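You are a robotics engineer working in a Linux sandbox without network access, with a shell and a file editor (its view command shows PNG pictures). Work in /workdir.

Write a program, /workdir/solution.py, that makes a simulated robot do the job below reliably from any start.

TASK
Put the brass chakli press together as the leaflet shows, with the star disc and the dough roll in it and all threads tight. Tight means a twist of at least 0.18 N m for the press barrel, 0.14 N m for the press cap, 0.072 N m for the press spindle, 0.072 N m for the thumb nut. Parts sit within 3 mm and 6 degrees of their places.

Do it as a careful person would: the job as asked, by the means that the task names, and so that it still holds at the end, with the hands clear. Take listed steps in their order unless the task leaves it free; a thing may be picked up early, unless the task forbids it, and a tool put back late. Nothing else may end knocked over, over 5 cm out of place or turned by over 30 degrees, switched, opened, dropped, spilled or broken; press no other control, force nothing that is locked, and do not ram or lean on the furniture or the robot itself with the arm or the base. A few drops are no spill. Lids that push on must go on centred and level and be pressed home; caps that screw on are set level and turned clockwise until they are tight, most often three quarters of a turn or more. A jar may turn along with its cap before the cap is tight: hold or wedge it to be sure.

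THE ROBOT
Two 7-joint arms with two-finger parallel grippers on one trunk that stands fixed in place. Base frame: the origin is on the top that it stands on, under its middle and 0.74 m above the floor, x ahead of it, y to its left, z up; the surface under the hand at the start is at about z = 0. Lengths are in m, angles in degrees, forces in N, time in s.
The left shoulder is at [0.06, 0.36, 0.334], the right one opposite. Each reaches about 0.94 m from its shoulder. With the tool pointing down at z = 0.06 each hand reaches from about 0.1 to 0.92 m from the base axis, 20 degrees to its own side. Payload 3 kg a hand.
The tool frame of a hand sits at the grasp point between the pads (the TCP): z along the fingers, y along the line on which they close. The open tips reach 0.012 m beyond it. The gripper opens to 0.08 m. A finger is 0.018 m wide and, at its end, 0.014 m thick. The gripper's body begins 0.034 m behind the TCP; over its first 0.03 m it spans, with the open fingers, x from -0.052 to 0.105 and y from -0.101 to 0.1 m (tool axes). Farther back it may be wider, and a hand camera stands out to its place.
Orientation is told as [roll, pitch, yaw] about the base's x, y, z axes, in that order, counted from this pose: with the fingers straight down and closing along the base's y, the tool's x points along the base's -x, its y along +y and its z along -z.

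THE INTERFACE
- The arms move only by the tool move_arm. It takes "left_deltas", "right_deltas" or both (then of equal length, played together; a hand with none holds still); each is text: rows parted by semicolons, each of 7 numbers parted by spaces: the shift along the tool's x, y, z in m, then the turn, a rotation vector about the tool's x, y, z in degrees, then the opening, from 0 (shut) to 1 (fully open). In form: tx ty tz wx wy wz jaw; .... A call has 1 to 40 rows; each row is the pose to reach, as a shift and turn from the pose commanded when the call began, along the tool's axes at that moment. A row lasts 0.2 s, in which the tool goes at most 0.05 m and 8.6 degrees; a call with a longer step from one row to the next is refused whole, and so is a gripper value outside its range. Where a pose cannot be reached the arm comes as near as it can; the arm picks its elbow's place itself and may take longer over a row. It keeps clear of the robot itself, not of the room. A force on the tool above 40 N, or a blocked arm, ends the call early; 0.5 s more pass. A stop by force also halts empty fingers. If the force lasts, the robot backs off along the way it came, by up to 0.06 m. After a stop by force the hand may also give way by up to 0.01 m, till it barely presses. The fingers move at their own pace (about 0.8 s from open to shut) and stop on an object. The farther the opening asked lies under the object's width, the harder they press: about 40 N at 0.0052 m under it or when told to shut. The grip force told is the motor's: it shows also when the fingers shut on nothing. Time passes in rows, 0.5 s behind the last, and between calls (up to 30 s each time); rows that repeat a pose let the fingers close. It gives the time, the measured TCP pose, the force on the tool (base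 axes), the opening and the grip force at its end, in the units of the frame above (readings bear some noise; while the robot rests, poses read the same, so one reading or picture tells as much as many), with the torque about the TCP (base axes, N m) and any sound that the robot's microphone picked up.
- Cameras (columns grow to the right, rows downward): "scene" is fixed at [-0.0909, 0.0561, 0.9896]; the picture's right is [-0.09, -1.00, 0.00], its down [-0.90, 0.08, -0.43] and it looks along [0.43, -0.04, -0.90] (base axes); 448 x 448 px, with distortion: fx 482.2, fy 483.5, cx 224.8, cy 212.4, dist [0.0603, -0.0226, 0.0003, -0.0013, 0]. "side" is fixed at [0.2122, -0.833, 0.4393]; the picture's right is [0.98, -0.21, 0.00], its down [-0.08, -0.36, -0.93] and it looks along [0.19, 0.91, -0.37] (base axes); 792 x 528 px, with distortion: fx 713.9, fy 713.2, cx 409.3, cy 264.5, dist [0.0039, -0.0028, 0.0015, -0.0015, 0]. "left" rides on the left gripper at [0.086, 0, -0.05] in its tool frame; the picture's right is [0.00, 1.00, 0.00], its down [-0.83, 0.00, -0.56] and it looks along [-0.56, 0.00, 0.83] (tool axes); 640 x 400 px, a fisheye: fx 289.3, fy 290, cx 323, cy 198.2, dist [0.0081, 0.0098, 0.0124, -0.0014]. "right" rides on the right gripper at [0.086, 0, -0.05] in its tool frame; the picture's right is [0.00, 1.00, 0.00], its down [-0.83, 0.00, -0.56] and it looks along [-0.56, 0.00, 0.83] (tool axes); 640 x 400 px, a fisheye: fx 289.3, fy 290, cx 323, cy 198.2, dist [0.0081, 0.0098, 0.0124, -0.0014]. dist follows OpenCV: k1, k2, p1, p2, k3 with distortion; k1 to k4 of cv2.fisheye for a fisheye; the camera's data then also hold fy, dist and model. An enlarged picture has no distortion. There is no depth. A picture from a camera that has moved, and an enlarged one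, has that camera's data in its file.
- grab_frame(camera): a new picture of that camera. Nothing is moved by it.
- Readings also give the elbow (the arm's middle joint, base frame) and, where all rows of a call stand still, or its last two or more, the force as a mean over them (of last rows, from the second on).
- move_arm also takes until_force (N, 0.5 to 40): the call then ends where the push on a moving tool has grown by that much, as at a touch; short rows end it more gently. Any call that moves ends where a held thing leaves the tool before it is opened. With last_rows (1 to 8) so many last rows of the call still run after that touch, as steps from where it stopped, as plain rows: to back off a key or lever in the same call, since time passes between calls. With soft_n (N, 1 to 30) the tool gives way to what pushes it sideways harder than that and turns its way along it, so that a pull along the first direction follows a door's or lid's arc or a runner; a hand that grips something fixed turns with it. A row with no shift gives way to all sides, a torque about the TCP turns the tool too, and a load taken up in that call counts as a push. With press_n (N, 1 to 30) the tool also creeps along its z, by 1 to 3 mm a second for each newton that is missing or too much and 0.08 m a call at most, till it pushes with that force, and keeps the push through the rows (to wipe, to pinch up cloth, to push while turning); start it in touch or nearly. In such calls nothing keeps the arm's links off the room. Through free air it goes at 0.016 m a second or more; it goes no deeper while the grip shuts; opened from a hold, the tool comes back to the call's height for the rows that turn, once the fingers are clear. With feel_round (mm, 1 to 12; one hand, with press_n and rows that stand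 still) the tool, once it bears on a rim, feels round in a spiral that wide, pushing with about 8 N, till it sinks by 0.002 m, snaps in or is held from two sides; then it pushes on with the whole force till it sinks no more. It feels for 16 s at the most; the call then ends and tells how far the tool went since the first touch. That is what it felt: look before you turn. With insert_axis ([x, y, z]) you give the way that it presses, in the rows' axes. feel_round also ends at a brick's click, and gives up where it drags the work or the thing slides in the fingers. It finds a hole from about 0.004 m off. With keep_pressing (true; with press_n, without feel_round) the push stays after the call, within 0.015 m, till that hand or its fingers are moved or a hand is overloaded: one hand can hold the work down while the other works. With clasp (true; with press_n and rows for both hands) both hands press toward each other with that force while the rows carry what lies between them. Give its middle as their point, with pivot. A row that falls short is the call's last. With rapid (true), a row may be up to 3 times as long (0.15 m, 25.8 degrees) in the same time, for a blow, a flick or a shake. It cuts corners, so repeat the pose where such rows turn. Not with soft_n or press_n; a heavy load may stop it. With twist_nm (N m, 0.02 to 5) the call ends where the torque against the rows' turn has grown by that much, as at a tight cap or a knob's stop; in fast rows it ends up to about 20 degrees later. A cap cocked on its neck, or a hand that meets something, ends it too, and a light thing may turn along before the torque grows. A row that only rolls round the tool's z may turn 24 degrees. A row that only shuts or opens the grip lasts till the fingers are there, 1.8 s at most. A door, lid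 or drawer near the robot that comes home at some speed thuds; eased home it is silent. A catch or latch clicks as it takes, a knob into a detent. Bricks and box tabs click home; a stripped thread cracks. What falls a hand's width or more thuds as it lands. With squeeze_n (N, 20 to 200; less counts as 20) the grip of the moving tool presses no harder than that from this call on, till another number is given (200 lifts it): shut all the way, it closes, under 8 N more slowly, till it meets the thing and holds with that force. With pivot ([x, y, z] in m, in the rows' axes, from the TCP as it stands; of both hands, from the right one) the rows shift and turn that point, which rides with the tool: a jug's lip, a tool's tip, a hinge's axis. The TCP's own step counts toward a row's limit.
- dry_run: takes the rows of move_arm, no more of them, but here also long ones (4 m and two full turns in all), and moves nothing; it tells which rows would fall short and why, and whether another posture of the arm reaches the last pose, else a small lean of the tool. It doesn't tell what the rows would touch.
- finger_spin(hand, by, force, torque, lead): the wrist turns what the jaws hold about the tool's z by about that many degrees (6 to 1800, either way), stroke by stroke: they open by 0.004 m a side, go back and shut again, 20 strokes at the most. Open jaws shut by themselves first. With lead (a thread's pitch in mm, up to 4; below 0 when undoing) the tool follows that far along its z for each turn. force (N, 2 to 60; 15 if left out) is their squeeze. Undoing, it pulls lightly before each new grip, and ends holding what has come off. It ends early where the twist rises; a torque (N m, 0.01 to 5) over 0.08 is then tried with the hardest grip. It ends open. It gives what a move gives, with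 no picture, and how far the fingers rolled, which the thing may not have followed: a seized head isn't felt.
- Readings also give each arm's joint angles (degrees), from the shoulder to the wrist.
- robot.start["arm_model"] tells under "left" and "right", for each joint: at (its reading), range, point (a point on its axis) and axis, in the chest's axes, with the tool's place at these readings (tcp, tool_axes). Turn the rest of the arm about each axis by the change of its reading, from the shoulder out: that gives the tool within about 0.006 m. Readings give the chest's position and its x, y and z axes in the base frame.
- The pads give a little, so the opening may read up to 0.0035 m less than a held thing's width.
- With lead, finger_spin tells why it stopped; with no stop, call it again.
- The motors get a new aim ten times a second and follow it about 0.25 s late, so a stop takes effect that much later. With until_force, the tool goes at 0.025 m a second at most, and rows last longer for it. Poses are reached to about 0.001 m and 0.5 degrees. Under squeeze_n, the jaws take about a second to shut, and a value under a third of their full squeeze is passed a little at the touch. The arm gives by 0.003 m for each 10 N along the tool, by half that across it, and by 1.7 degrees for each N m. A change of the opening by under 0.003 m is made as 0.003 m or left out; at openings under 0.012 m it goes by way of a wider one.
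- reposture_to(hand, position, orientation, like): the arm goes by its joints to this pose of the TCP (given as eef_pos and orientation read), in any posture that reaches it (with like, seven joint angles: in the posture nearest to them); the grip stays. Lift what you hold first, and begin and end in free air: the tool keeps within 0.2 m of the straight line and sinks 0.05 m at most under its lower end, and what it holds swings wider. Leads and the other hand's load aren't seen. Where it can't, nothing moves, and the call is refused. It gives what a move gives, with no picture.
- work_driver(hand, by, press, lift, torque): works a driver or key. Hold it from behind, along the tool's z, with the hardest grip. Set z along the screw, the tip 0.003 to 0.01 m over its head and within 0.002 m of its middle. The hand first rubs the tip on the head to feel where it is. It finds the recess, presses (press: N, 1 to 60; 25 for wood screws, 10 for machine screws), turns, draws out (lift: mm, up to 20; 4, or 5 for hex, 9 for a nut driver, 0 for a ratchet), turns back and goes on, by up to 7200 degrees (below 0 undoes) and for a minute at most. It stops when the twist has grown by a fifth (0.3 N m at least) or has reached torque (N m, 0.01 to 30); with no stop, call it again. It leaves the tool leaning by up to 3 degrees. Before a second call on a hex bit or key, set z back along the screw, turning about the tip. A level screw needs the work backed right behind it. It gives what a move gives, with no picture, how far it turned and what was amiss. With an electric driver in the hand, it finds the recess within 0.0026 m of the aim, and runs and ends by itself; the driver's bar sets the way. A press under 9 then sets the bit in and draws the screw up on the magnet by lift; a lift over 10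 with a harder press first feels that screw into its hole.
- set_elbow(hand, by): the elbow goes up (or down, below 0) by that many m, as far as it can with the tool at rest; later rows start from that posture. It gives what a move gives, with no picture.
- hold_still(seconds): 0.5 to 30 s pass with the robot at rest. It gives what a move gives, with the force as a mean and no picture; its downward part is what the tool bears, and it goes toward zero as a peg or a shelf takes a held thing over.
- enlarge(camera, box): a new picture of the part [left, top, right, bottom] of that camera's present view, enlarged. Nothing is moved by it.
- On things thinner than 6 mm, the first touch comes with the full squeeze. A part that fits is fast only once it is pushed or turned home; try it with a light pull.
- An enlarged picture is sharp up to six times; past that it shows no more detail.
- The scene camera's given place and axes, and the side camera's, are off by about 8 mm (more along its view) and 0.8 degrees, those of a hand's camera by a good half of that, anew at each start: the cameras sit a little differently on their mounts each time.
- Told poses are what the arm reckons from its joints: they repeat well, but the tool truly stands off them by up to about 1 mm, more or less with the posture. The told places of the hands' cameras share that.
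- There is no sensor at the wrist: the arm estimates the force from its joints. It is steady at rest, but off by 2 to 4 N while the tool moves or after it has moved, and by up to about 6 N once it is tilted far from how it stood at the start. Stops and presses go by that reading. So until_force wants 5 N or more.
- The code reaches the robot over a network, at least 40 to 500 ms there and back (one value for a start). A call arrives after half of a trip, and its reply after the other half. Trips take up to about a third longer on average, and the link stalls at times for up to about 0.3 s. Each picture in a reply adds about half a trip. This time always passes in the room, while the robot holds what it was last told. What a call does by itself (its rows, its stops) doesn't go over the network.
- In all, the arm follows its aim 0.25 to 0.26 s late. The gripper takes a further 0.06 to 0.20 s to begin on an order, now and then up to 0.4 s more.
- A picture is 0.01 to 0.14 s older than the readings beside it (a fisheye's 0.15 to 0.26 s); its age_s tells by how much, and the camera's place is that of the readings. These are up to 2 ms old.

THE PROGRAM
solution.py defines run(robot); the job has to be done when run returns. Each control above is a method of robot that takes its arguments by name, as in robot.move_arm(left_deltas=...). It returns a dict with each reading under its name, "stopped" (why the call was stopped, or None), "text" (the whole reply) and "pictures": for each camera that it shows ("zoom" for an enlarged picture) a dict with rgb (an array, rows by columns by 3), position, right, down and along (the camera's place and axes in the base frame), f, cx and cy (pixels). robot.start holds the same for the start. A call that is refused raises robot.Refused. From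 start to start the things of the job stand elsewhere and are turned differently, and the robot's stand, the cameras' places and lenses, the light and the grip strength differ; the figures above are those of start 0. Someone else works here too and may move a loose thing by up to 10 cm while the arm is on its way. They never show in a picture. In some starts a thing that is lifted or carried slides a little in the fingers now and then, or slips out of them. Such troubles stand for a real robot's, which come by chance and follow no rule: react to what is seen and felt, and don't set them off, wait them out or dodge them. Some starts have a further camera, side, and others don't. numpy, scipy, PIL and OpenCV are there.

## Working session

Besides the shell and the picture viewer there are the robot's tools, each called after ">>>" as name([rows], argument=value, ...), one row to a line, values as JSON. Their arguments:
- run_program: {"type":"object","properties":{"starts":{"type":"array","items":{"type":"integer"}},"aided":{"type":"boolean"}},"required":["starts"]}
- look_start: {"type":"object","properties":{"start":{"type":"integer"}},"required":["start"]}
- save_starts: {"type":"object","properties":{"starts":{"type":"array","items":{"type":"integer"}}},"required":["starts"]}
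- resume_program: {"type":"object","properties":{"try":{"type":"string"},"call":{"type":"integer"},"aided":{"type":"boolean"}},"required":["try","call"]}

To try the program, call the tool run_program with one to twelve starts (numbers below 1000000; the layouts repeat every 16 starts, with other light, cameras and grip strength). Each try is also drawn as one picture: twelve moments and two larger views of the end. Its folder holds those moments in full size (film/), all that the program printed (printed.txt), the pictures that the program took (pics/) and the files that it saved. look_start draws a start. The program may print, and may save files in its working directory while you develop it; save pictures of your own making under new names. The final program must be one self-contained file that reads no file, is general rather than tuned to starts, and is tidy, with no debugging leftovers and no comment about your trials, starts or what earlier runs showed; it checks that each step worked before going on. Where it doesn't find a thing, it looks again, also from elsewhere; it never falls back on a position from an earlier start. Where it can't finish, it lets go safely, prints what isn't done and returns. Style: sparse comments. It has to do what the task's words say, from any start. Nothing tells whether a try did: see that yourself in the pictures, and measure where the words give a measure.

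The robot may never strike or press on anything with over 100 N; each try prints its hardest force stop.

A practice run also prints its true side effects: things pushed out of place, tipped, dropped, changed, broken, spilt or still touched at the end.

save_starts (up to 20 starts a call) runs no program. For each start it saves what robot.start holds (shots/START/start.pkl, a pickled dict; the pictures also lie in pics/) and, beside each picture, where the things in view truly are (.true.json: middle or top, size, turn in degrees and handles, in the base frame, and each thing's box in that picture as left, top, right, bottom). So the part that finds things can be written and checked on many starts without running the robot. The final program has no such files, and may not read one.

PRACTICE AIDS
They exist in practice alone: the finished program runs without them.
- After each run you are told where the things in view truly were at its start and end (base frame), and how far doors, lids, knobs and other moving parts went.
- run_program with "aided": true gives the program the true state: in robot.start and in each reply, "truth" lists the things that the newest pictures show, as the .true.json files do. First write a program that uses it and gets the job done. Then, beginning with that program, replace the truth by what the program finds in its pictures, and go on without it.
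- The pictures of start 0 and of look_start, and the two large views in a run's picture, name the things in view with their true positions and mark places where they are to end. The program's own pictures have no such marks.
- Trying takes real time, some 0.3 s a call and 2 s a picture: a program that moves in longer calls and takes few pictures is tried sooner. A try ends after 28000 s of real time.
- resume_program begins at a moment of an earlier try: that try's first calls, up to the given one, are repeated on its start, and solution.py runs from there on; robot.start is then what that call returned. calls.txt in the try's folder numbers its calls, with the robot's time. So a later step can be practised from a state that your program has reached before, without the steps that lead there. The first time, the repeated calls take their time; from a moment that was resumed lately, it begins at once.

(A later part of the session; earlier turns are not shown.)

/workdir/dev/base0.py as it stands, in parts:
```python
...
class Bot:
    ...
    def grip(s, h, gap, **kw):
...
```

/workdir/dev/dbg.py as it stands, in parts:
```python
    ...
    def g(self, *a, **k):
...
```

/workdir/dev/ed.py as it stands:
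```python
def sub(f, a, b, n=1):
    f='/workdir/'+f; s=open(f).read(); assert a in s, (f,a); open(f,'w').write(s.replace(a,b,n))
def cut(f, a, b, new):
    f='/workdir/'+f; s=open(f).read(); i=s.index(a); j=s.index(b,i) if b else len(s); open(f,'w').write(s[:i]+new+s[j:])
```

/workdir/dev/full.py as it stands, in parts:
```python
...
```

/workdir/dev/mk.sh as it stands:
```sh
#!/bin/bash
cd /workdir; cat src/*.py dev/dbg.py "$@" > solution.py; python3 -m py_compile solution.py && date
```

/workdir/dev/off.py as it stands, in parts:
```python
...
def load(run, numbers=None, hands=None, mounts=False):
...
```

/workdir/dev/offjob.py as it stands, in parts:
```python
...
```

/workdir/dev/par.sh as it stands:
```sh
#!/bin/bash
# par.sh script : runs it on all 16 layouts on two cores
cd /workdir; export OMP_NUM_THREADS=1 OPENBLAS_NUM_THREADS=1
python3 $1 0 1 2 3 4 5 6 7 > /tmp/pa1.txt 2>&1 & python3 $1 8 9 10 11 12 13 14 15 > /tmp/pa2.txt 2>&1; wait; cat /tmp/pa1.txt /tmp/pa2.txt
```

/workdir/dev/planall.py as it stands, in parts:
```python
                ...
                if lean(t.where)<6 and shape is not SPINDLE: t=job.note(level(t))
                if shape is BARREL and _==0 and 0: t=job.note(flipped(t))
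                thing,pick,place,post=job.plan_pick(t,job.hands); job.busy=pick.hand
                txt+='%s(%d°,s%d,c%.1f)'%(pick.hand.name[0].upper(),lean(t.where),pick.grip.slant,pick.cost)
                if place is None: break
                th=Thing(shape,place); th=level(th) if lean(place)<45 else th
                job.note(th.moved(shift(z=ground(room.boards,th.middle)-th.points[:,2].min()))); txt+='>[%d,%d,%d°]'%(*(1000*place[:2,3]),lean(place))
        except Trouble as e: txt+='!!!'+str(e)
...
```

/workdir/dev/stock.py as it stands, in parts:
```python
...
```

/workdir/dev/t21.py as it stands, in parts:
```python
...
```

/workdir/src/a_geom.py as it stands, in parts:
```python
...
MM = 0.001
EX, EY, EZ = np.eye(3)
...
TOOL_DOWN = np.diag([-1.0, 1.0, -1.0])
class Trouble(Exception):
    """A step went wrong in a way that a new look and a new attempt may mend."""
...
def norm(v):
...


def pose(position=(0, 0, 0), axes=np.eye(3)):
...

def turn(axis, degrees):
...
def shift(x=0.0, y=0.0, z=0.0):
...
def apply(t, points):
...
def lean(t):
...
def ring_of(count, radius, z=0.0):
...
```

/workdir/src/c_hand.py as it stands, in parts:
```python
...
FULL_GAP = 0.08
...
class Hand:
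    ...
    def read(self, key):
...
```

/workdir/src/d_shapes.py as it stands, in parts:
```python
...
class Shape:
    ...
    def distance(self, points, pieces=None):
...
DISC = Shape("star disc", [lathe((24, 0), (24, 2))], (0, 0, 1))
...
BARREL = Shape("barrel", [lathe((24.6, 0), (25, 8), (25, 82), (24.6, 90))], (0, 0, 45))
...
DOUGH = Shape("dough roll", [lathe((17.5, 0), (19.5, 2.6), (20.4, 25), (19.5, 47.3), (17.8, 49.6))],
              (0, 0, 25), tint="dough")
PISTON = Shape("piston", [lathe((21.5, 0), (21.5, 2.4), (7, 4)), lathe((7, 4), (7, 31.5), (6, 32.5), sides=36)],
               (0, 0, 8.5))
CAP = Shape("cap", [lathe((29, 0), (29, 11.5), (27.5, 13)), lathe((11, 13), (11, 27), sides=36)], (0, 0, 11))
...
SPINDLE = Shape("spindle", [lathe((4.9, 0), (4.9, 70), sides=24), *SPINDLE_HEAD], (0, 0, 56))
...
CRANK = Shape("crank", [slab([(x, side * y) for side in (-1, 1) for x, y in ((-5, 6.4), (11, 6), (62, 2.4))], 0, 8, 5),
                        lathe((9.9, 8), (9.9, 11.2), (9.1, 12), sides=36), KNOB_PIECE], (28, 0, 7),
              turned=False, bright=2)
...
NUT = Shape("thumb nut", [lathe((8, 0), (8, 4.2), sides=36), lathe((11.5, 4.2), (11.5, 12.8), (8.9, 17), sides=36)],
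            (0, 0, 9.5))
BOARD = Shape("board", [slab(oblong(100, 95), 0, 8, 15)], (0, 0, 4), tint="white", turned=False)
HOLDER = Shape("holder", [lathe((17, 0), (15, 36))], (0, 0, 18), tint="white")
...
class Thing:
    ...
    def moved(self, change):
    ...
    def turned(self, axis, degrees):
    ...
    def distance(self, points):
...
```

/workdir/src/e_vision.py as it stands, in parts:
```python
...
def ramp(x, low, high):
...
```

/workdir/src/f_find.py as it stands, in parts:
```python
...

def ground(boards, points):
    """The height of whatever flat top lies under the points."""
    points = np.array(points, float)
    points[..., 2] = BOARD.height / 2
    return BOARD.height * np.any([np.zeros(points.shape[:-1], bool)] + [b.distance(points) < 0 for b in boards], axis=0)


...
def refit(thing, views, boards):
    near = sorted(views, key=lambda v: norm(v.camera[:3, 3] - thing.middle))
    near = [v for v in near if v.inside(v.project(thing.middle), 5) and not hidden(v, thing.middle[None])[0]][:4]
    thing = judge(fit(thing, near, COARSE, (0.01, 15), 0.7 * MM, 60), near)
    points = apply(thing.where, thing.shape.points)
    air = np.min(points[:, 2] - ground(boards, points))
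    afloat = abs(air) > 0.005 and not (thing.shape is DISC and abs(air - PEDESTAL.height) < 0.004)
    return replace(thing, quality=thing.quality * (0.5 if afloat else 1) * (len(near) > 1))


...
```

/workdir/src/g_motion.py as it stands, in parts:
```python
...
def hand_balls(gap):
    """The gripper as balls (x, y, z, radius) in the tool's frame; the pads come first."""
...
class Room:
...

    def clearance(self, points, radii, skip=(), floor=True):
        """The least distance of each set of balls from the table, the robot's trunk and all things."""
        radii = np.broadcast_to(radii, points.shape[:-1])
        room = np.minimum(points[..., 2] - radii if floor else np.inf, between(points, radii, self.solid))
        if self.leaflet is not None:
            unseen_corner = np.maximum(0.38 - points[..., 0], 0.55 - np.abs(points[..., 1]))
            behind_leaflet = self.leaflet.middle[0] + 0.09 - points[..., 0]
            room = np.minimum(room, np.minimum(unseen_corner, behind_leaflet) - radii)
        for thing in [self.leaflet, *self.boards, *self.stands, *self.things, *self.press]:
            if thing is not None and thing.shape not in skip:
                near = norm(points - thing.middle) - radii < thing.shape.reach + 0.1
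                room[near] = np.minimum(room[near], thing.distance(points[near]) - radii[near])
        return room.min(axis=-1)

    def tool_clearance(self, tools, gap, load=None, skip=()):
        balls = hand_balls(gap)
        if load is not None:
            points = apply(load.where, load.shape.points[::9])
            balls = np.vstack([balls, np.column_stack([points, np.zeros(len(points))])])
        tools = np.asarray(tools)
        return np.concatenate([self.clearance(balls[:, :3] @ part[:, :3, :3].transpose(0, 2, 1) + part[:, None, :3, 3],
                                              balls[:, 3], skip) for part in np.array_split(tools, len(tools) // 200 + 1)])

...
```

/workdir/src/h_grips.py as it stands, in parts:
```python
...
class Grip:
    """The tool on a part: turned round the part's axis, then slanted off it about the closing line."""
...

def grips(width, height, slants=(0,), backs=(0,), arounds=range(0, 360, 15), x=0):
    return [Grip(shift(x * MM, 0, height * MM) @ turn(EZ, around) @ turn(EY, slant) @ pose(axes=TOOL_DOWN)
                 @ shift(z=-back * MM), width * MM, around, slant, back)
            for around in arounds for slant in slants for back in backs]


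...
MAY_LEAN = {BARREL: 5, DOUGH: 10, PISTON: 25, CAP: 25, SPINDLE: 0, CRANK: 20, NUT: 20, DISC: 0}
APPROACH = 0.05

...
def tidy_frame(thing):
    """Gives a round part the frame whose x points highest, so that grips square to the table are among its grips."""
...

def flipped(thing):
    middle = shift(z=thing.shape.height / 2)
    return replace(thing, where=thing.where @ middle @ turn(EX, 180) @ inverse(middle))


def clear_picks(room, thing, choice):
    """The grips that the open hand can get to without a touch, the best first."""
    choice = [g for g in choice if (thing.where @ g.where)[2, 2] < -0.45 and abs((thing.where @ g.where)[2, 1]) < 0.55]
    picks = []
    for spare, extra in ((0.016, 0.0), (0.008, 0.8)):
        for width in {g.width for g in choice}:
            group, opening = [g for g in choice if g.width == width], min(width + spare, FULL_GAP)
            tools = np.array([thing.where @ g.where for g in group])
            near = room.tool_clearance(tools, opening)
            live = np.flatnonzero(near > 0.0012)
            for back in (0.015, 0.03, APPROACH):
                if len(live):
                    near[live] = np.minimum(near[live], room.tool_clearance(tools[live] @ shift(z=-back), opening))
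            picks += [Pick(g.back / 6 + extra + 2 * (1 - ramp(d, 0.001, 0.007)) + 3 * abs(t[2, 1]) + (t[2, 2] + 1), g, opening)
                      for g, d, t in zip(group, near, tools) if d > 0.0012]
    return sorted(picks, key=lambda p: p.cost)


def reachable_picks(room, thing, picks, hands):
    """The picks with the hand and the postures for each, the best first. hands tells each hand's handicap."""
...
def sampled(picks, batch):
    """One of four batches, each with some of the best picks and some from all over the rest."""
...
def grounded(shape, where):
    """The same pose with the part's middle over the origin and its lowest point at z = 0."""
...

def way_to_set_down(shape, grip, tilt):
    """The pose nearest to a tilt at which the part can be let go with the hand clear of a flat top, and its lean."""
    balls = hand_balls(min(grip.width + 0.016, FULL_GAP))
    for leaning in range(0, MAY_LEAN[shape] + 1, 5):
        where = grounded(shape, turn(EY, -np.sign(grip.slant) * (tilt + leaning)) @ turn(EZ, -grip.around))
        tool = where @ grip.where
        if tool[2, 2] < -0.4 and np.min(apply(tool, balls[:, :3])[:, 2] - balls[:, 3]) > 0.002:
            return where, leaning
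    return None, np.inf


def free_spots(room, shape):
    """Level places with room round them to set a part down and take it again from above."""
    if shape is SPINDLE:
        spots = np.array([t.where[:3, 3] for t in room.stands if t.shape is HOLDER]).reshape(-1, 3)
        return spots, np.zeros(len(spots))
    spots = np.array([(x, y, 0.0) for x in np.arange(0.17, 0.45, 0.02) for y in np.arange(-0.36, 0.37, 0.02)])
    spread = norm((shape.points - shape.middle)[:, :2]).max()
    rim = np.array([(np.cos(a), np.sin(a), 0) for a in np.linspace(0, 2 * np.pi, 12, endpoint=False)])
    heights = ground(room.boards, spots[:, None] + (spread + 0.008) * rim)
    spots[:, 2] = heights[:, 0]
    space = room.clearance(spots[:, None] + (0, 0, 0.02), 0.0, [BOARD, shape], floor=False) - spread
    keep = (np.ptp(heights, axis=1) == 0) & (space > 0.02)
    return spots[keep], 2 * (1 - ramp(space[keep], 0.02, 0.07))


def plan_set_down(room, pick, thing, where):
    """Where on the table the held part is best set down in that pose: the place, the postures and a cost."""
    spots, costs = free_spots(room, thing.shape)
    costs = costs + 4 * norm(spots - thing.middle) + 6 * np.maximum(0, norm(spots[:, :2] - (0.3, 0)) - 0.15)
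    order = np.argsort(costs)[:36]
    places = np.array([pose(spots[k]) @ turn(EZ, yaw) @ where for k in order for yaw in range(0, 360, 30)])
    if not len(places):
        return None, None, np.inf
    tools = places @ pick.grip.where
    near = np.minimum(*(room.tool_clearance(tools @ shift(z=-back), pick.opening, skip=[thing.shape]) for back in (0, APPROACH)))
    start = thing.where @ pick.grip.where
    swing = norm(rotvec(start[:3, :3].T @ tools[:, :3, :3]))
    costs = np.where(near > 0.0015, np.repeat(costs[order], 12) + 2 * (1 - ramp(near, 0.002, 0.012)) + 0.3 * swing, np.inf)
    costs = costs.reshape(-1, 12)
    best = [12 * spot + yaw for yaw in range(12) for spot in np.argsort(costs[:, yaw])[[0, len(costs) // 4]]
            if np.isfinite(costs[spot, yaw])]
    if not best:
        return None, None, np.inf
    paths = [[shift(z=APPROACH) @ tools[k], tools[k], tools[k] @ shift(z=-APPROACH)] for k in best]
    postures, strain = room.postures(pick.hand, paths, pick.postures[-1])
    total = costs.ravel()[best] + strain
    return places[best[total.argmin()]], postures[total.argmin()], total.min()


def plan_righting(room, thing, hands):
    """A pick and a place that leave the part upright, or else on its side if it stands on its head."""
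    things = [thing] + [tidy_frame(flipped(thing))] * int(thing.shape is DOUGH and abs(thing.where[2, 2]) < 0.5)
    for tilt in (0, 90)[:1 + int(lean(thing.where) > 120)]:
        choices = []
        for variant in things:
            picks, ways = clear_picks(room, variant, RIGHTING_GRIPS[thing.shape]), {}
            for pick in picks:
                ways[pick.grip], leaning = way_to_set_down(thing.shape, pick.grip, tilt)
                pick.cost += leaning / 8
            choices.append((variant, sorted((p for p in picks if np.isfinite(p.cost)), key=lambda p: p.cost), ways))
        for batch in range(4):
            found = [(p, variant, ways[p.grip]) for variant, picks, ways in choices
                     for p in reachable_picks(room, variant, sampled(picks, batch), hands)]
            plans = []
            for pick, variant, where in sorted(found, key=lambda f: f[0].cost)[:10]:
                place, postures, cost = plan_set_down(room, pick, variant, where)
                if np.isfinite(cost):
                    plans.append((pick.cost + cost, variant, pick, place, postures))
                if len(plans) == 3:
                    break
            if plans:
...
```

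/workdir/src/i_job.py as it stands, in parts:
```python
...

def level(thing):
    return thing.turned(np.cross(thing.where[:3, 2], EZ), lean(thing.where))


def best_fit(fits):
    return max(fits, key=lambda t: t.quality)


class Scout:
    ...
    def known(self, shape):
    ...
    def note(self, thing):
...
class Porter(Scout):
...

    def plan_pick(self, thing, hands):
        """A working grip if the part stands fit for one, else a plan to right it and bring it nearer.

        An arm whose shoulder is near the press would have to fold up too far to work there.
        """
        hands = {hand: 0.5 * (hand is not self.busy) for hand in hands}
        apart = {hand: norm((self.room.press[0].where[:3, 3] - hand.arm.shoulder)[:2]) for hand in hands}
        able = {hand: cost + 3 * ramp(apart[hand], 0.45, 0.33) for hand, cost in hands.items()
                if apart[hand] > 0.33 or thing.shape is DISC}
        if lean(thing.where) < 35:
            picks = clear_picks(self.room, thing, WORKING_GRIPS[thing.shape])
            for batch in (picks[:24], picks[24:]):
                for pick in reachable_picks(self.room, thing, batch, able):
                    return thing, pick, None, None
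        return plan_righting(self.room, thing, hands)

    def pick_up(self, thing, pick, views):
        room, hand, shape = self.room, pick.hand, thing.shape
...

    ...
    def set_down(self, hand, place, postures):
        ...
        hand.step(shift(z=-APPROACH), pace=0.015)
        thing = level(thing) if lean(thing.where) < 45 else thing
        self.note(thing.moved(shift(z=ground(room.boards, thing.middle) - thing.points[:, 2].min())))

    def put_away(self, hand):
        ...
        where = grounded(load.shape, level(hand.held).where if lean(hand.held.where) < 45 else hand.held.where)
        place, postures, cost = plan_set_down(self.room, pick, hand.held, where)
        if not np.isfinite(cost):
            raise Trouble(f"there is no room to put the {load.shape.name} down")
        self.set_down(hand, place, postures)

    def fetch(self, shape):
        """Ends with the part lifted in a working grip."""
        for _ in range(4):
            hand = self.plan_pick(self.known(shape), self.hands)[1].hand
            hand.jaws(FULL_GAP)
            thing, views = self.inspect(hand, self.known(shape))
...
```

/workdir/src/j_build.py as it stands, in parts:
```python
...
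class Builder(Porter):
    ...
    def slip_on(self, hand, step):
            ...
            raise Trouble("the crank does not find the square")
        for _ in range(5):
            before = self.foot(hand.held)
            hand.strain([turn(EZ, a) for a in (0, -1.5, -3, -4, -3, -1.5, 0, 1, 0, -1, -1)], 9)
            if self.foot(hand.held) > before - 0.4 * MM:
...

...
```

View /workdir/dev/v.png

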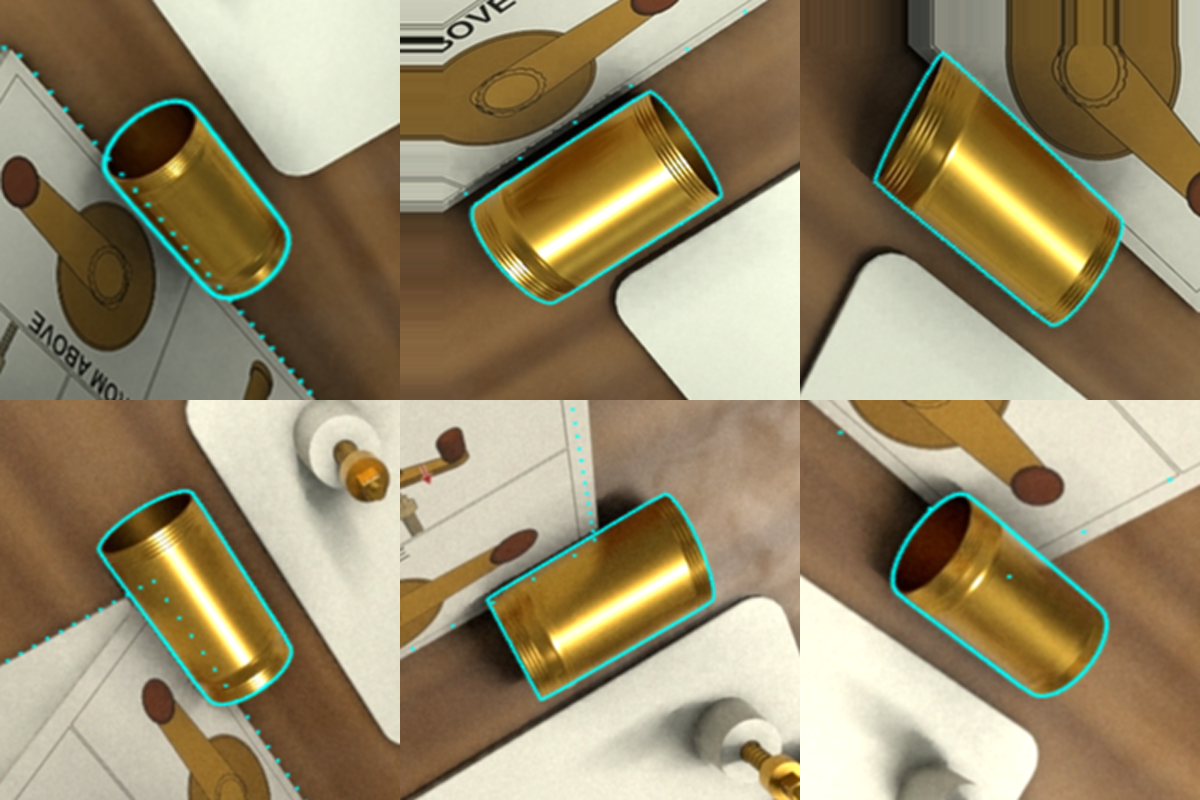

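```bash
cd /workdir && python3 - <<'EOF'
exec(open('/workdir/dev/ed.py').read())
cut('src/h_grips.py','def grips(','APPROACH =','''def grips(width, height, slants=(0,), backs=(0,), arounds=range(0, 360, 15), x=0, tip=0):
    return [Grip(shift(x * MM, 0, height * MM) @ turn(EZ, around) @ turn(EY, slant) @ turn(EX, tip)
                 @ pose(axes=TOOL_DOWN) @ shift(z=-back * MM), width * MM, around, slant, back)
            for around in arounds for slant in slants for back in backs]


def either_way(low, high, step=5):
    return sorted({sign * slant for slant in range(low, high + 1, step) for sign in (-1, 1)})


def by_the_ends(length, x=0):
    return [grip for tip in (-90, 90) for grip in grips(length, length / 2, backs=SHALLOW, x=x, tip=tip)]


SKIM = 6.5
SHALLOW = (0, 3, 6, 8.5)
ANY_SLANT = either_way(0, 180, 10)
WORKING_GRIPS = {
    DISC: grips(48, 8) + grips(48, 8, backs=(SKIM,)), BARREL: grips(50, 78), DOUGH: grips(39.5, 48),
    PISTON: grips(14, 29), CAP: grips(22, 27), SPINDLE: grips(18, 79), CRANK: grips(20, 14, arounds=(0,)),
    NUT: grips(23, 14.5),
}
RIGHTING_GRIPS = {
    DISC: [],
    BARREL: grips(50, 74, either_way(25, 70)) + grips(50, 16, either_way(110, 155)),
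    DOUGH: grips(40.5, 31, either_way(0, 75)),
    PISTON: grips(14, 24, either_way(0, 110), SHALLOW),
    CAP: grips(58, 7, either_way(0, 180), SHALLOW) + grips(22, 22, either_way(0, 60), SHALLOW),
    SPINDLE: grips(18, 76, either_way(25, 75), SHALLOW),
    CRANK: grips(17.5, 30, either_way(0, 130), SHALLOW, x=60),
    NUT: grips(23, 9, either_way(0, 180), SHALLOW),
}
SHIFTING_GRIPS = {
    DISC: [],
    BARREL: [grip for height in (25, 45, 65) for grip in grips(50, height, ANY_SLANT, (0, 4, 7))],
    DOUGH: grips(40.5, 25, ANY_SLANT, SHALLOW) + by_the_ends(49.6),
    PISTON: grips(14, 20, ANY_SLANT, SHALLOW) + grips(43, 1.5, ANY_SLANT, SHALLOW) + by_the_ends(32.5),
    CAP: grips(58, 7, ANY_SLANT, SHALLOW) + grips(22, 22, ANY_SLANT, SHALLOW),
    SPINDLE: grips(18, 76, ANY_SLANT, SHALLOW) + grips(9.8, 56, ANY_SLANT, SHALLOW),
    CRANK: (grips(17.5, 30, ANY_SLANT, SHALLOW, x=60) + grips(20, 6, ANY_SLANT, SHALLOW, (0, 180))
            + by_the_ends(8, x=30)),
    NUT: grips(23, 9, ANY_SLANT, SHALLOW) + grips(23, 13, ANY_SLANT, SHALLOW) + by_the_ends(17),
}
MAY_LEAN = {BARREL: 5, DOUGH: 10, PISTON: 25, CAP: 25, SPINDLE: 0, CRANK: 20, NUT: 20, DISC: 0}
''')
sub('src/h_grips.py','''    choice = [g for g in choice if (thing.where @ g.where)[2, 2] < -0.45 and abs((thing.where @ g.where)[2, 1]) < 0.55]
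    picks = []
''','''    air = airborne(room.boards, thing)
    thing = thing.moved(shift(z=-air * (abs(air) < 0.003)))
    choice = [g for g in choice if thing.where[2] @ g.where[:, 2] < -0.45 and abs(thing.where[2] @ g.where[:, 1]) < 0.55]
    picks = []
''')
sub('src/h_grips.py','''            near = room.tool_clearance(tools, opening)
            live = np.flatnonzero(near > 0.0012)
            for back in (0.015, 0.03, APPROACH):
                if len(live):
                    near[live] = np.minimum(near[live], room.tool_clearance(tools[live] @ shift(z=-back), opening))
''','''            near = np.full(len(group), np.inf)
            for back in (0, 0.015, 0.03, APPROACH):
                live = np.flatnonzero(near > 0.0012)
                if len(live):
                    open_hand = tools[live] @ shift(z=-back)
                    near[live] = np.minimum(near[live], room.tool_clearance(open_hand, opening, extra=thing))
''')
sub('src/g_motion.py','def clearance(self, points, radii, skip=(), floor=True):','def clearance(self, points, radii, skip=(), floor=True, extra=None):')
sub('src/g_motion.py','''        """The least distance of each set of balls from the table, the robot's trunk and all things."""''','''        """The least distance of each set of balls from the table, the robot's trunk and all things.

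        An extra thing stands in for the known one of its shape.
        """''')
sub('src/g_motion.py','''        for thing in [self.leaflet, *self.boards, *self.stands, *self.things, *self.press]:
''','''        things = [t for t in self.things if extra is None or t.shape is not extra.shape]
        for thing in [self.leaflet, *self.boards, *self.stands, *things, extra, *self.press]:
''')
sub('src/g_motion.py','def tool_clearance(self, tools, gap, load=None, skip=()):','def tool_clearance(self, tools, gap, load=None, **options):')
sub('src/g_motion.py','balls[:, 3], skip) for part','balls[:, 3], **options) for part')
sub('src/g_motion.py','''    def clearance(''','''    def workers(self):
        """The hands that can work at the press, each with a handicap: near its shoulder an arm folds up too far."""
        apart = {hand: norm((self.press[0].where[:3, 3] - hand.arm.shoulder)[:2]) for hand in self.hands}
        return {hand: 3 * ramp(distance, 0.45, 0.33) for hand, distance in apart.items() if distance > 0.33}

    def clearance(''')
sub('src/f_find.py','''def ground(boards, points):
    """The height of whatever flat top lies under the points."""
    points = np.array(points, float)
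    points[..., 2] = BOARD.height / 2
    return BOARD.height * np.any([np.zeros(points.shape[:-1], bool)] + [b.distance(points) < 0 for b in boards], axis=0)
''','''def ground(boards, points, inset=0.0):
    """The height of whatever flat top lies under the points."""
    points = np.array(points, float)
    points[..., 2] = BOARD.height / 2
    over = [np.zeros(points.shape[:-1], bool)] + [board.distance(points) < -inset for board in boards]
    return BOARD.height * np.any(over, axis=0)


def airborne(boards, thing):
    return np.min(thing.points[:, 2] - ground(boards, thing.points, 0.003))
''')
sub('src/f_find.py','''    points = apply(thing.where, thing.shape.points)
    air = np.min(points[:, 2] - ground(boards, points))
''','''    air = airborne(boards, thing)
''')
cut('src/h_grips.py','def way_to_set_down','def free_spots','''def way_to_set_down(thing, grip, tilt):
    """A pose in which the part can be let go with the hand clear of a flat top, and its cost.

    The pose is near to the given tilt; without one, the part keeps its own.
    """
    balls = hand_balls(min(grip.width + 0.016, FULL_GAP))
    best = None, np.inf
    for leaning in range(0, 1 if tilt is None else MAY_LEAN[thing.shape] + 1, 5):
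        aim = thing.where if tilt is None else turn(EY, -np.sign(grip.slant) * (tilt + leaning)) @ turn(EZ, -grip.around)
        where = grounded(thing.shape, aim)
        tool = where @ grip.where
        drop = max(0.0, 0.0025 - np.min(apply(tool, balls[:, :3])[:, 2] - balls[:, 3]))
        cost = leaning / 8 + drop / 0.003
        if tool[2, 2] < -0.4 and drop < (0.002 if thing.shape in (BARREL, DOUGH) else 0.005) and cost < best[1]:
            best = shift(z=drop) @ where, cost
    return best


''')
cut('src/h_grips.py','def free_spots','def plan_set_down','''def free_spots(room, shape, upright):
    """Level places with room round them to set a part down and take it again from above."""
    if shape is SPINDLE and upright:
        spots = np.array([t.where[:3, 3] for t in room.stands if t.shape is HOLDER]).reshape(-1, 3)
        return spots, np.zeros(len(spots))
    spots = np.array([(x, y, 0.0) for x in np.arange(0.17, 0.45, 0.02) for y in np.arange(-0.36, 0.37, 0.02)])
    spread = norm((shape.points - shape.middle)[:, :2]).max() if upright else shape.reach
    heights = ground(room.boards, spots[:, None] + ring_of(12, spread + 0.008))
    spots[:, 2] = heights[:, 0]
    space = room.clearance(spots[:, None] + (0, 0, 0.02), 0.0, [BOARD, shape], floor=False) - spread
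    handy = [np.abs(norm((spots - hand.arm.shoulder)[:, :2]) - 0.52) < 0.18 for hand in room.workers()]
    keep = (np.ptp(heights, axis=1) == 0) & (space > 0.02) & np.any(handy, axis=0)
    return spots[keep], 2 * (1 - ramp(space[keep], 0.02, 0.07))


''')
sub('src/h_grips.py','free_spots(room, thing.shape)','free_spots(room, thing.shape, lean(where) < 45)')
cut('src/h_grips.py','def plan_righting',None,'''def settled(room, thing):
    """How a part comes to rest when it is let go."""
    thing = level(thing) if lean(thing.where) < 45 else thing
    return tidy_frame(thing.moved(shift(z=ground(room.boards, thing.middle) - thing.points[:, 2].min())))


def working_pick(room, thing, hands):
    """The best grip for working a part that stands upright into the press, or None."""
    workers = dict.fromkeys(hands, 3.0) if thing.shape is DISC else {}
    workers.update(room.workers())
    hands = {hand: cost + workers[hand] for hand, cost in hands.items() if hand in workers}
    picks = clear_picks(room, thing, WORKING_GRIPS[thing.shape]) if lean(thing.where) < 35 else []
    for batch in (picks[:24], picks[24:]):
        for pick in reachable_picks(room, thing, batch, hands):
            return pick
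    return None


def moves(room, thing, hands, choice, tilt):
    """Ways to take a part and set it down at a tilt: the part, the pick, the place and the postures there."""
    things = [thing] + [tidy_frame(flipped(thing))] * int(thing.shape is DOUGH and abs(thing.where[2, 2]) < 0.5)
    options = []
    for variant in things:
        picks, ways = clear_picks(room, variant, choice), {}
        for pick in picks:
            ways[pick.grip] = ways.get(pick.grip) or way_to_set_down(variant, pick.grip, tilt)
            pick.cost += ways[pick.grip][1]
        options.append((variant, sorted((p for p in picks if np.isfinite(p.cost)), key=lambda p: p.cost), ways))
    for batch in range(4):
        found = [(variant, pick, ways[pick.grip][0]) for variant, picks, ways in options
                 for pick in reachable_picks(room, variant, sampled(picks, batch), hands)]
        plans = []
        for variant, pick, where in sorted(found, key=lambda f: f[1].cost)[:8]:
            place, postures, cost = plan_set_down(room, pick, variant, where)
            if np.isfinite(cost):
                plans.append((pick.cost + cost, variant, pick, place, postures))
            if len(plans) == 3:
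                break
        yield from (plan[1:] for plan in sorted(plans, key=lambda p: p[0])[:2])


def plan_move(room, thing, hands):
    """A move that stands the part upright, or else one after which that can be done."""
    shape, both = thing.shape, dict.fromkeys(room.hands, 0.0)
    kinds = [(RIGHTING_GRIPS, 0)] + [(RIGHTING_GRIPS, 90)] * int(lean(thing.where) > 120) + [(SHIFTING_GRIPS, None)]
    doubtful = []
    for choice, tilt in kinds:
        for plan in moves(room, thing, hands, choice[shape], tilt):
            then = settled(room, Thing(shape, plan[2]))
            if lean(then.where) < 45:
                leads_on = working_pick(room, then, both)
            else:
                leads_on = any(moves(room, then, both, RIGHTING_GRIPS[shape], 90 * (lean(then.where) > 120)))
            if leads_on:
                return plan
            doubtful.append(plan)
    if not doubtful:
        raise Trouble(f"the {shape.name} cannot be taken where it lies")
    return doubtful[0]
''')
cut('src/i_job.py','def level(','def best_fit','')
sub('src/h_grips.py','def flipped(','''def level(thing):
    return thing.turned(np.cross(thing.where[:3, 2], EZ), lean(thing.where))


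def flipped(''')
cut('src/i_job.py','    def plan_pick','    def pick_up','''    def plan_pick(self, thing, hands):
        """A working grip if the part stands fit for one, else a plan to move it."""
        hands = {hand: 0.5 * (hand is not self.busy) for hand in hands}
        pick = working_pick(self.room, thing, hands)
        return (thing, pick, None, None) if pick else plan_move(self.room, thing, hands)

    def likely_hand(self, thing):
        if thing.shape is not NUT:
            with contextlib.suppress(Trouble):
                return self.plan_pick(thing, self.hands)[1].hand
        workers = self.room.workers()
        return min(self.hands, key=lambda h: abs(norm((thing.middle - h.arm.shoulder)[:2]) - 0.55) + workers.get(h, 3) / 20)

''')
sub('src/i_job.py','''        thing = level(thing) if lean(thing.where) < 45 else thing
        self.note(thing.moved(shift(z=ground(room.boards, thing.middle) - thing.points[:, 2].min())))
''','''        self.note(settled(room, thing))
''')
sub('src/i_job.py','''        for _ in range(4):
            hand = self.plan_pick(self.known(shape), self.hands)[1].hand
''','''        for _ in range(5):
            hand = self.likely_hand(self.known(shape))
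''')
sub('dev/planall.py',"job.note(th.moved(shift(z=ground(room.boards,th.middle)-th.points[:,2].min())))","job.note(settled(room,Thing(shape,place)))")
sub('dev/planall.py',"                if shape is BARREL and _==0 and 0: t=job.note(flipped(t))\n","                if shape is BARREL and _==0 and os.environ.get('FLIP'): t=job.note(flipped(t))\n")
sub('dev/planall.py',"'%s(%d°,s%d,c%.1f)'%(pick.hand.name[0].upper(),lean(t.where),pick.grip.slant,pick.cost)","'%s(%d°,s%d,b%d,w%d,c%.1f)'%(pick.hand.name[0].upper(),lean(t.where),pick.grip.slant,pick.grip.back,1000*pick.grip.width,pick.cost) if place is not None else pick.hand.name[0].upper()+'%.0f'%pick.cost")
sub('dev/planall.py',"        try:\n","        if os.environ.get('FLIP') and shape not in (DISC,BARREL): break\n        try:\n")
EOF
dev/par.sh dev/planall.py; FLIP=1 dev/par.sh dev/planall.py
```

```text
0 star:R1 barrel:R(89°,s65,b0,w50,c0.6)>[309,-99,0°]R2 dough:R1 piston:R(0°,s-20,b0,w14,c0.7)>[190,180,0°]R1 cap:L5 spindle:L2 crank:L5 thumb:L4
1 star:R1 barrel:R(95°,s-45,b0,w50,c1.2)>[349,-39,0°]R0 dough:R1 piston:R(0°,s-20,b6,w14,c2.0)>[249,300,0°]R1 cap:R2 spindle:R1 crank:R(0°,s30,b3,w17,c1.0)>[222,-67,0°]R4 6s thumb:L(0°,s-10,b6,w23,c3.8)>[289,-79,0°]R3
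2 star:R0 barrel:R(89°,s90,b7,w50,c4.5)>[389,44,89°]R(89°,s65,b0,w50,c0.9)>[389,-19,0°]R0 dough:R0 piston:R1 cap:R3 spindle:L2 crank:L(9°,s-25,b0,w17,c0.6)>[235,-115,0°]L3 thumb:L3
3 star:R0 barrel:L(89°,s-65,b0,w50,c2.2)>[351,-116,4°]L2 dough:R2 piston:R0 cap:L4 spindle:L2 crank:L3 thumb:L(89°,s130,b8,w23,c4.7)>[259,-140,89°]L(89°,s-50,b8,w23,c7.3)>[353,-139,19°]L3 5s
4 star:R0 barrel:R(90°,s-55,b0,w50,c0.4)>[329,-139,0°]R2 dough:R0 piston:R1 cap:L4 spindle:L2 crank:L(0°,s0,b0,w17,c0.4)>[235,-164,0°]L5 thumb:R(101°,s100,b8,w23,c7.3)>[373,-91,101°]R(101°,s75,b8,w23,c7.3)>[233,-139,19°]L4 5s
5 star:R0 barrel:R(90°,s65,b0,w50,c0.6)>[329,-119,0°]R2 dough:R(93°,s65,b0,w40,c1.4)>[229,160,0°]R0 piston:R(21°,s-35,b0,w14,c2.1)>[230,159,4°]R0 cap:L4 spindle:L2 crank:L(0°,s-20,b0,w17,c0.6)>[277,-139,0°]L3 thumb:L(89°,s-90,b8,w23,c1.9)>[320,-139,89°]L(89°,s60,b8,w23,c3.9)>[369,-101,9°]R2 6s
6 star:R1 barrel:L(90°,s-60,b0,w50,c2.4)>[273,-298,4°]L3 dough:R1 piston:R(0°,s-10,b0,w14,c0.6)>[190,220,0°]R0 cap:R5 spindle:R3 crank:R3 thumb:L7
7 star:R0 barrel:L(90°,s80,b0,w50,c1.1)>[344,-184,90°]R(90°,s-35,b0,w50,c1.3)>[349,-119,0°]R1 dough:R(92°,s65,b0,w40,c1.1)>[349,-139,0°]R1 piston:R0 cap:L4 spindle:L2 crank:L(0°,s15,b0,w17,c0.6)>[242,-167,0°]L4 5s thumb:L(0°,s-5,b8,w23,c2.6)>[249,-139,0°]L3
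8 star:R2 barrel:R(90°,s65,b0,w50,c0.9)>[269,-159,0°]L2 dough:R3 piston:R2 cap:L(15°,s-20,b8,w22,c4.5)>[210,-159,0°]L3 spindle:L1 crank:R(82°,s75,b3,w17,c4.5)>[237,-204,9°]L5 thumb:L3
9 star:R0 barrel:R(89°,s-55,b0,w50,c1.3)>[349,-119,0°]R1 dough:R0 piston:R0 cap:L4 spindle:L2 crank:L(87°,s80,b6,w17,c6.8)>[277,-165,14°]L6 thumb:R(89°,s-90,b8,w23,c2.3)>[380,-121,89°]R(89°,s-80,b6,w23,c1.8)>[380,-121,89°]R(89°,s-80,b6,w23,c1.8)>[380,-121,89°]R(89°,s-80,b6,w23,c1.8)>[380,-121,89°] 43s
10 star:R1 barrel:L(90°,s-65,b0,w50,c2.4)>[231,116,4°]R2 dough:R(93°,s65,b0,w40,c0.6)>[229,140,0°]R1 piston:R2 cap:L3 spindle:L1 crank:L(0°,s-10,b0,w17,c0.5)>[222,-232,0°]L2 thumb:L3
11 star:R2 barrel:R(89°,s-50,b0,w50,c4.5)>[289,-159,0°]L2 dough:R(90°,s0,b3,w49,c2.6)>[191,95,90°]R(90°,s65,b0,w40,c1.4)>[190,120,0°]R2 piston:R(21°,s55,b0,w14,c1.3)>[190,120,0°]R2 cap:L(0°,s-15,b8,w22,c3.4)>[269,-159,0°]L3 spindle:L1 crank:L(0°,s0,b0,w17,c1.0)>[256,-155,0°]L4 thumb:L3
12 star:R0 barrel:R(89°,s65,b0,w50,c0.6)>[389,-19,0°]R0 dough:R0 piston:R(0°,s-15,b0,w14,c0.8)>[249,180,0°]R0 cap:L4 spindle:L2 crank:L4 thumb:L3
13 star:R0 barrel:R(90°,s-45,b0,w50,c0.8)>[369,-99,0°]R0 dough:R0 piston:R(0°,s-20,b0,w14,c0.8)>[229,160,0°]R0 cap:L4 spindle:L2 crank:L(0°,s-5,b0,w17,c0.5)>[261,-139,0°]L3 5s thumb:L3
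14 star:L2 barrel:L(89°,s-60,b0,w50,c1.6)>[231,76,4°]R3 dough:R3 piston:R2 cap:L3 spindle:L1 crank:L(0°,s25,b0,w17,c1.1)>[250,-200,0°]L2 thumb:L2
15 star:R0 barrel:R(89°,s65,b0,w50,c1.8)>[369,-159,0°]R1 dough:R0 piston:R1 cap:L4 spindle:L2 crank:L3 thumb:L3
0 star:R1 barrel:L(90°,s-60,b0,w50,c2.7)>[293,-98,4°]L2
1 star:R1 barrel:R(84°,s-35,b0,w50,c5.1)>[349,-39,0°]R0
2 star:R0 barrel:L(90°,s90,b7,w50,c4.8)>[390,-44,90°]R(90°,s-40,b0,w50,c1.6)>[389,-19,0°]R0
3 star:R0 barrel:R(90°,s-45,b0,w50,c0.9)>[349,-119,0°]R1
4 star:R0 barrel:L(89°,s-55,b0,w50,c1.9)>[329,-139,0°]L2
5 star:R0 barrel:L(89°,s-60,b0,w50,c1.7)>[353,-118,4°]L2
6 star:R1 barrel:R(89°,s-35,b0,w50,c4.2)>[449,-259,0°]R0
7 star:R0 barrel:R(89°,s65,b0,w50,c1.8)>[349,-139,0°]R1
8 star:R2 barrel:L(89°,s-65,b0,w50,c4.1)>[271,-156,4°]L1
9 star:R0 barrel:L(90°,s-65,b0,w50,c2.3)>[351,-116,4°]L2
10 star:R1 barrel:R(89°,s90,b0,w50,c0.6)>[434,-51,89°]L(89°,s-45,b0,w50,c2.1)>[229,120,0°]R2
11 star:R2 barrel:!!!the barrel cannot be taken where it lies
12 star:R0 barrel:R(90°,s65,b0,w50,c3.5)>[389,-19,0°]R0
13 star:R0 barrel:L(89°,s-60,b0,w50,c1.7)>[371,-96,4°]R1
14 star:L2 barrel:L(90°,s-55,b0,w50,c1.1)>[229,80,0°]R3
15 star:R0 barrel:R(90°,s100,b4,w50,c0.9)>[492,-324,90°]L(90°,s65,b0,w50,c3.9)>[170,80,0°]R2
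```

```bash
cd /workdir && python3 - <<'EOF'
exec(open('/workdir/dev/ed.py').read())
sub('src/h_grips.py','for height in (25, 45, 65) for','for height in (14, 30, 45, 60, 76) for')
sub('src/h_grips.py','''    """Where on the table the held part is best set down in that pose: the place, the postures and a cost."""''','''    """Places at which the held part can be set down in that pose, the best first, each with its cost and postures."""''')
sub('src/h_grips.py','''    if not len(places):
        return None, None, np.inf
''','''    if not len(places):
        return []
''')
sub('src/h_grips.py','''    if not best:
        return None, None, np.inf
''','''    if not best:
        return []
''')
sub('src/h_grips.py','''    return places[best[total.argmin()]], postures[total.argmin()], total.min()
''','''    return [(total[k], places[best[k]], postures[k]) for k in np.argsort(total) if np.isfinite(total[k])]
''')
sub('src/h_grips.py','''            place, postures, cost = plan_set_down(room, pick, variant, where)
            if np.isfinite(cost):
                plans.append((pick.cost + cost, variant, pick, place, postures))
            if len(plans) == 3:
                break
        yield from (plan[1:] for plan in sorted(plans, key=lambda p: p[0])[:2])
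''','''            places = plan_set_down(room, pick, variant, where)
            if places:
                plans.append((pick.cost + places[0][0], variant, pick, places))
            if len(plans) == 3:
                break
        if plans:
            _, variant, pick, places = min(plans, key=lambda p: p[0])
            yield from ((variant, pick, place, postures) for _, place, postures in places[:12:2])
''')
sub('src/i_job.py','''        place, postures, cost = plan_set_down(self.room, pick, hand.held, where)
        if not np.isfinite(cost):
            raise Trouble(f"there is no room to put the {load.shape.name} down")
        self.set_down(hand, place, postures)
''','''        places = plan_set_down(self.room, pick, hand.held, where)
        if not places:
            raise Trouble(f"there is no room to put the {load.shape.name} down")
        self.set_down(hand, *places[0][1:])
''')
EOF
python3 dev/planall.py 9 4 & FLIP=1 python3 dev/planall.py 11 2 15 10; wait
```

```text
11 star:R2 barrel:R(90°,s120,b7,w50,c3.4)>[334,-180,90°]L(90°,s-55,b0,w50,c1.9)>[289,-159,0°]L1
2 star:R0 barrel:L(90°,s90,b7,w50,c4.7)>[390,-44,90°]R(90°,s-40,b0,w50,c1.6)>[389,-19,0°]R0
9 star:R0 barrel:R(89°,s-55,b0,w50,c1.3)>[349,-119,0°]R1 dough:R0 piston:R0 cap:L4 spindle:L2 crank:L(87°,s80,b6,w17,c6.8)>[277,-165,14°]L6 thumb:R(89°,s-90,b8,w23,c2.3)>[386,-128,89°]R(89°,s60,b8,w23,c4.0)>[331,-120,9°]R3 6s
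15 star:R0 barrel:R(90°,s100,b0,w50,c0.2)>[492,-324,90°]L(90°,s65,b0,w50,c3.9)>[170,80,0°]R2
10 star:R1 barrel:R(89°,s90,b0,w50,c0.5)>[434,-51,89°]L(89°,s-45,b0,w50,c2.1)>[229,120,0°]R2
4 star:R0 barrel:R(90°,s-55,b0,w50,c0.4)>[329,-139,0°]R2 dough:R0 piston:R1 cap:L4 spindle:L2 crank:L(0°,s0,b0,w17,c0.4)>[235,-164,0°]L5 thumb:R(101°,s100,b8,w23,c7.3)>[373,-91,101°]R(101°,s75,b8,w23,c7.3)>[233,-139,19°]L4
```

```bash
cd /workdir
dev/mk.sh dev/full.py
```

```text
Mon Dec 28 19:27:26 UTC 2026
```

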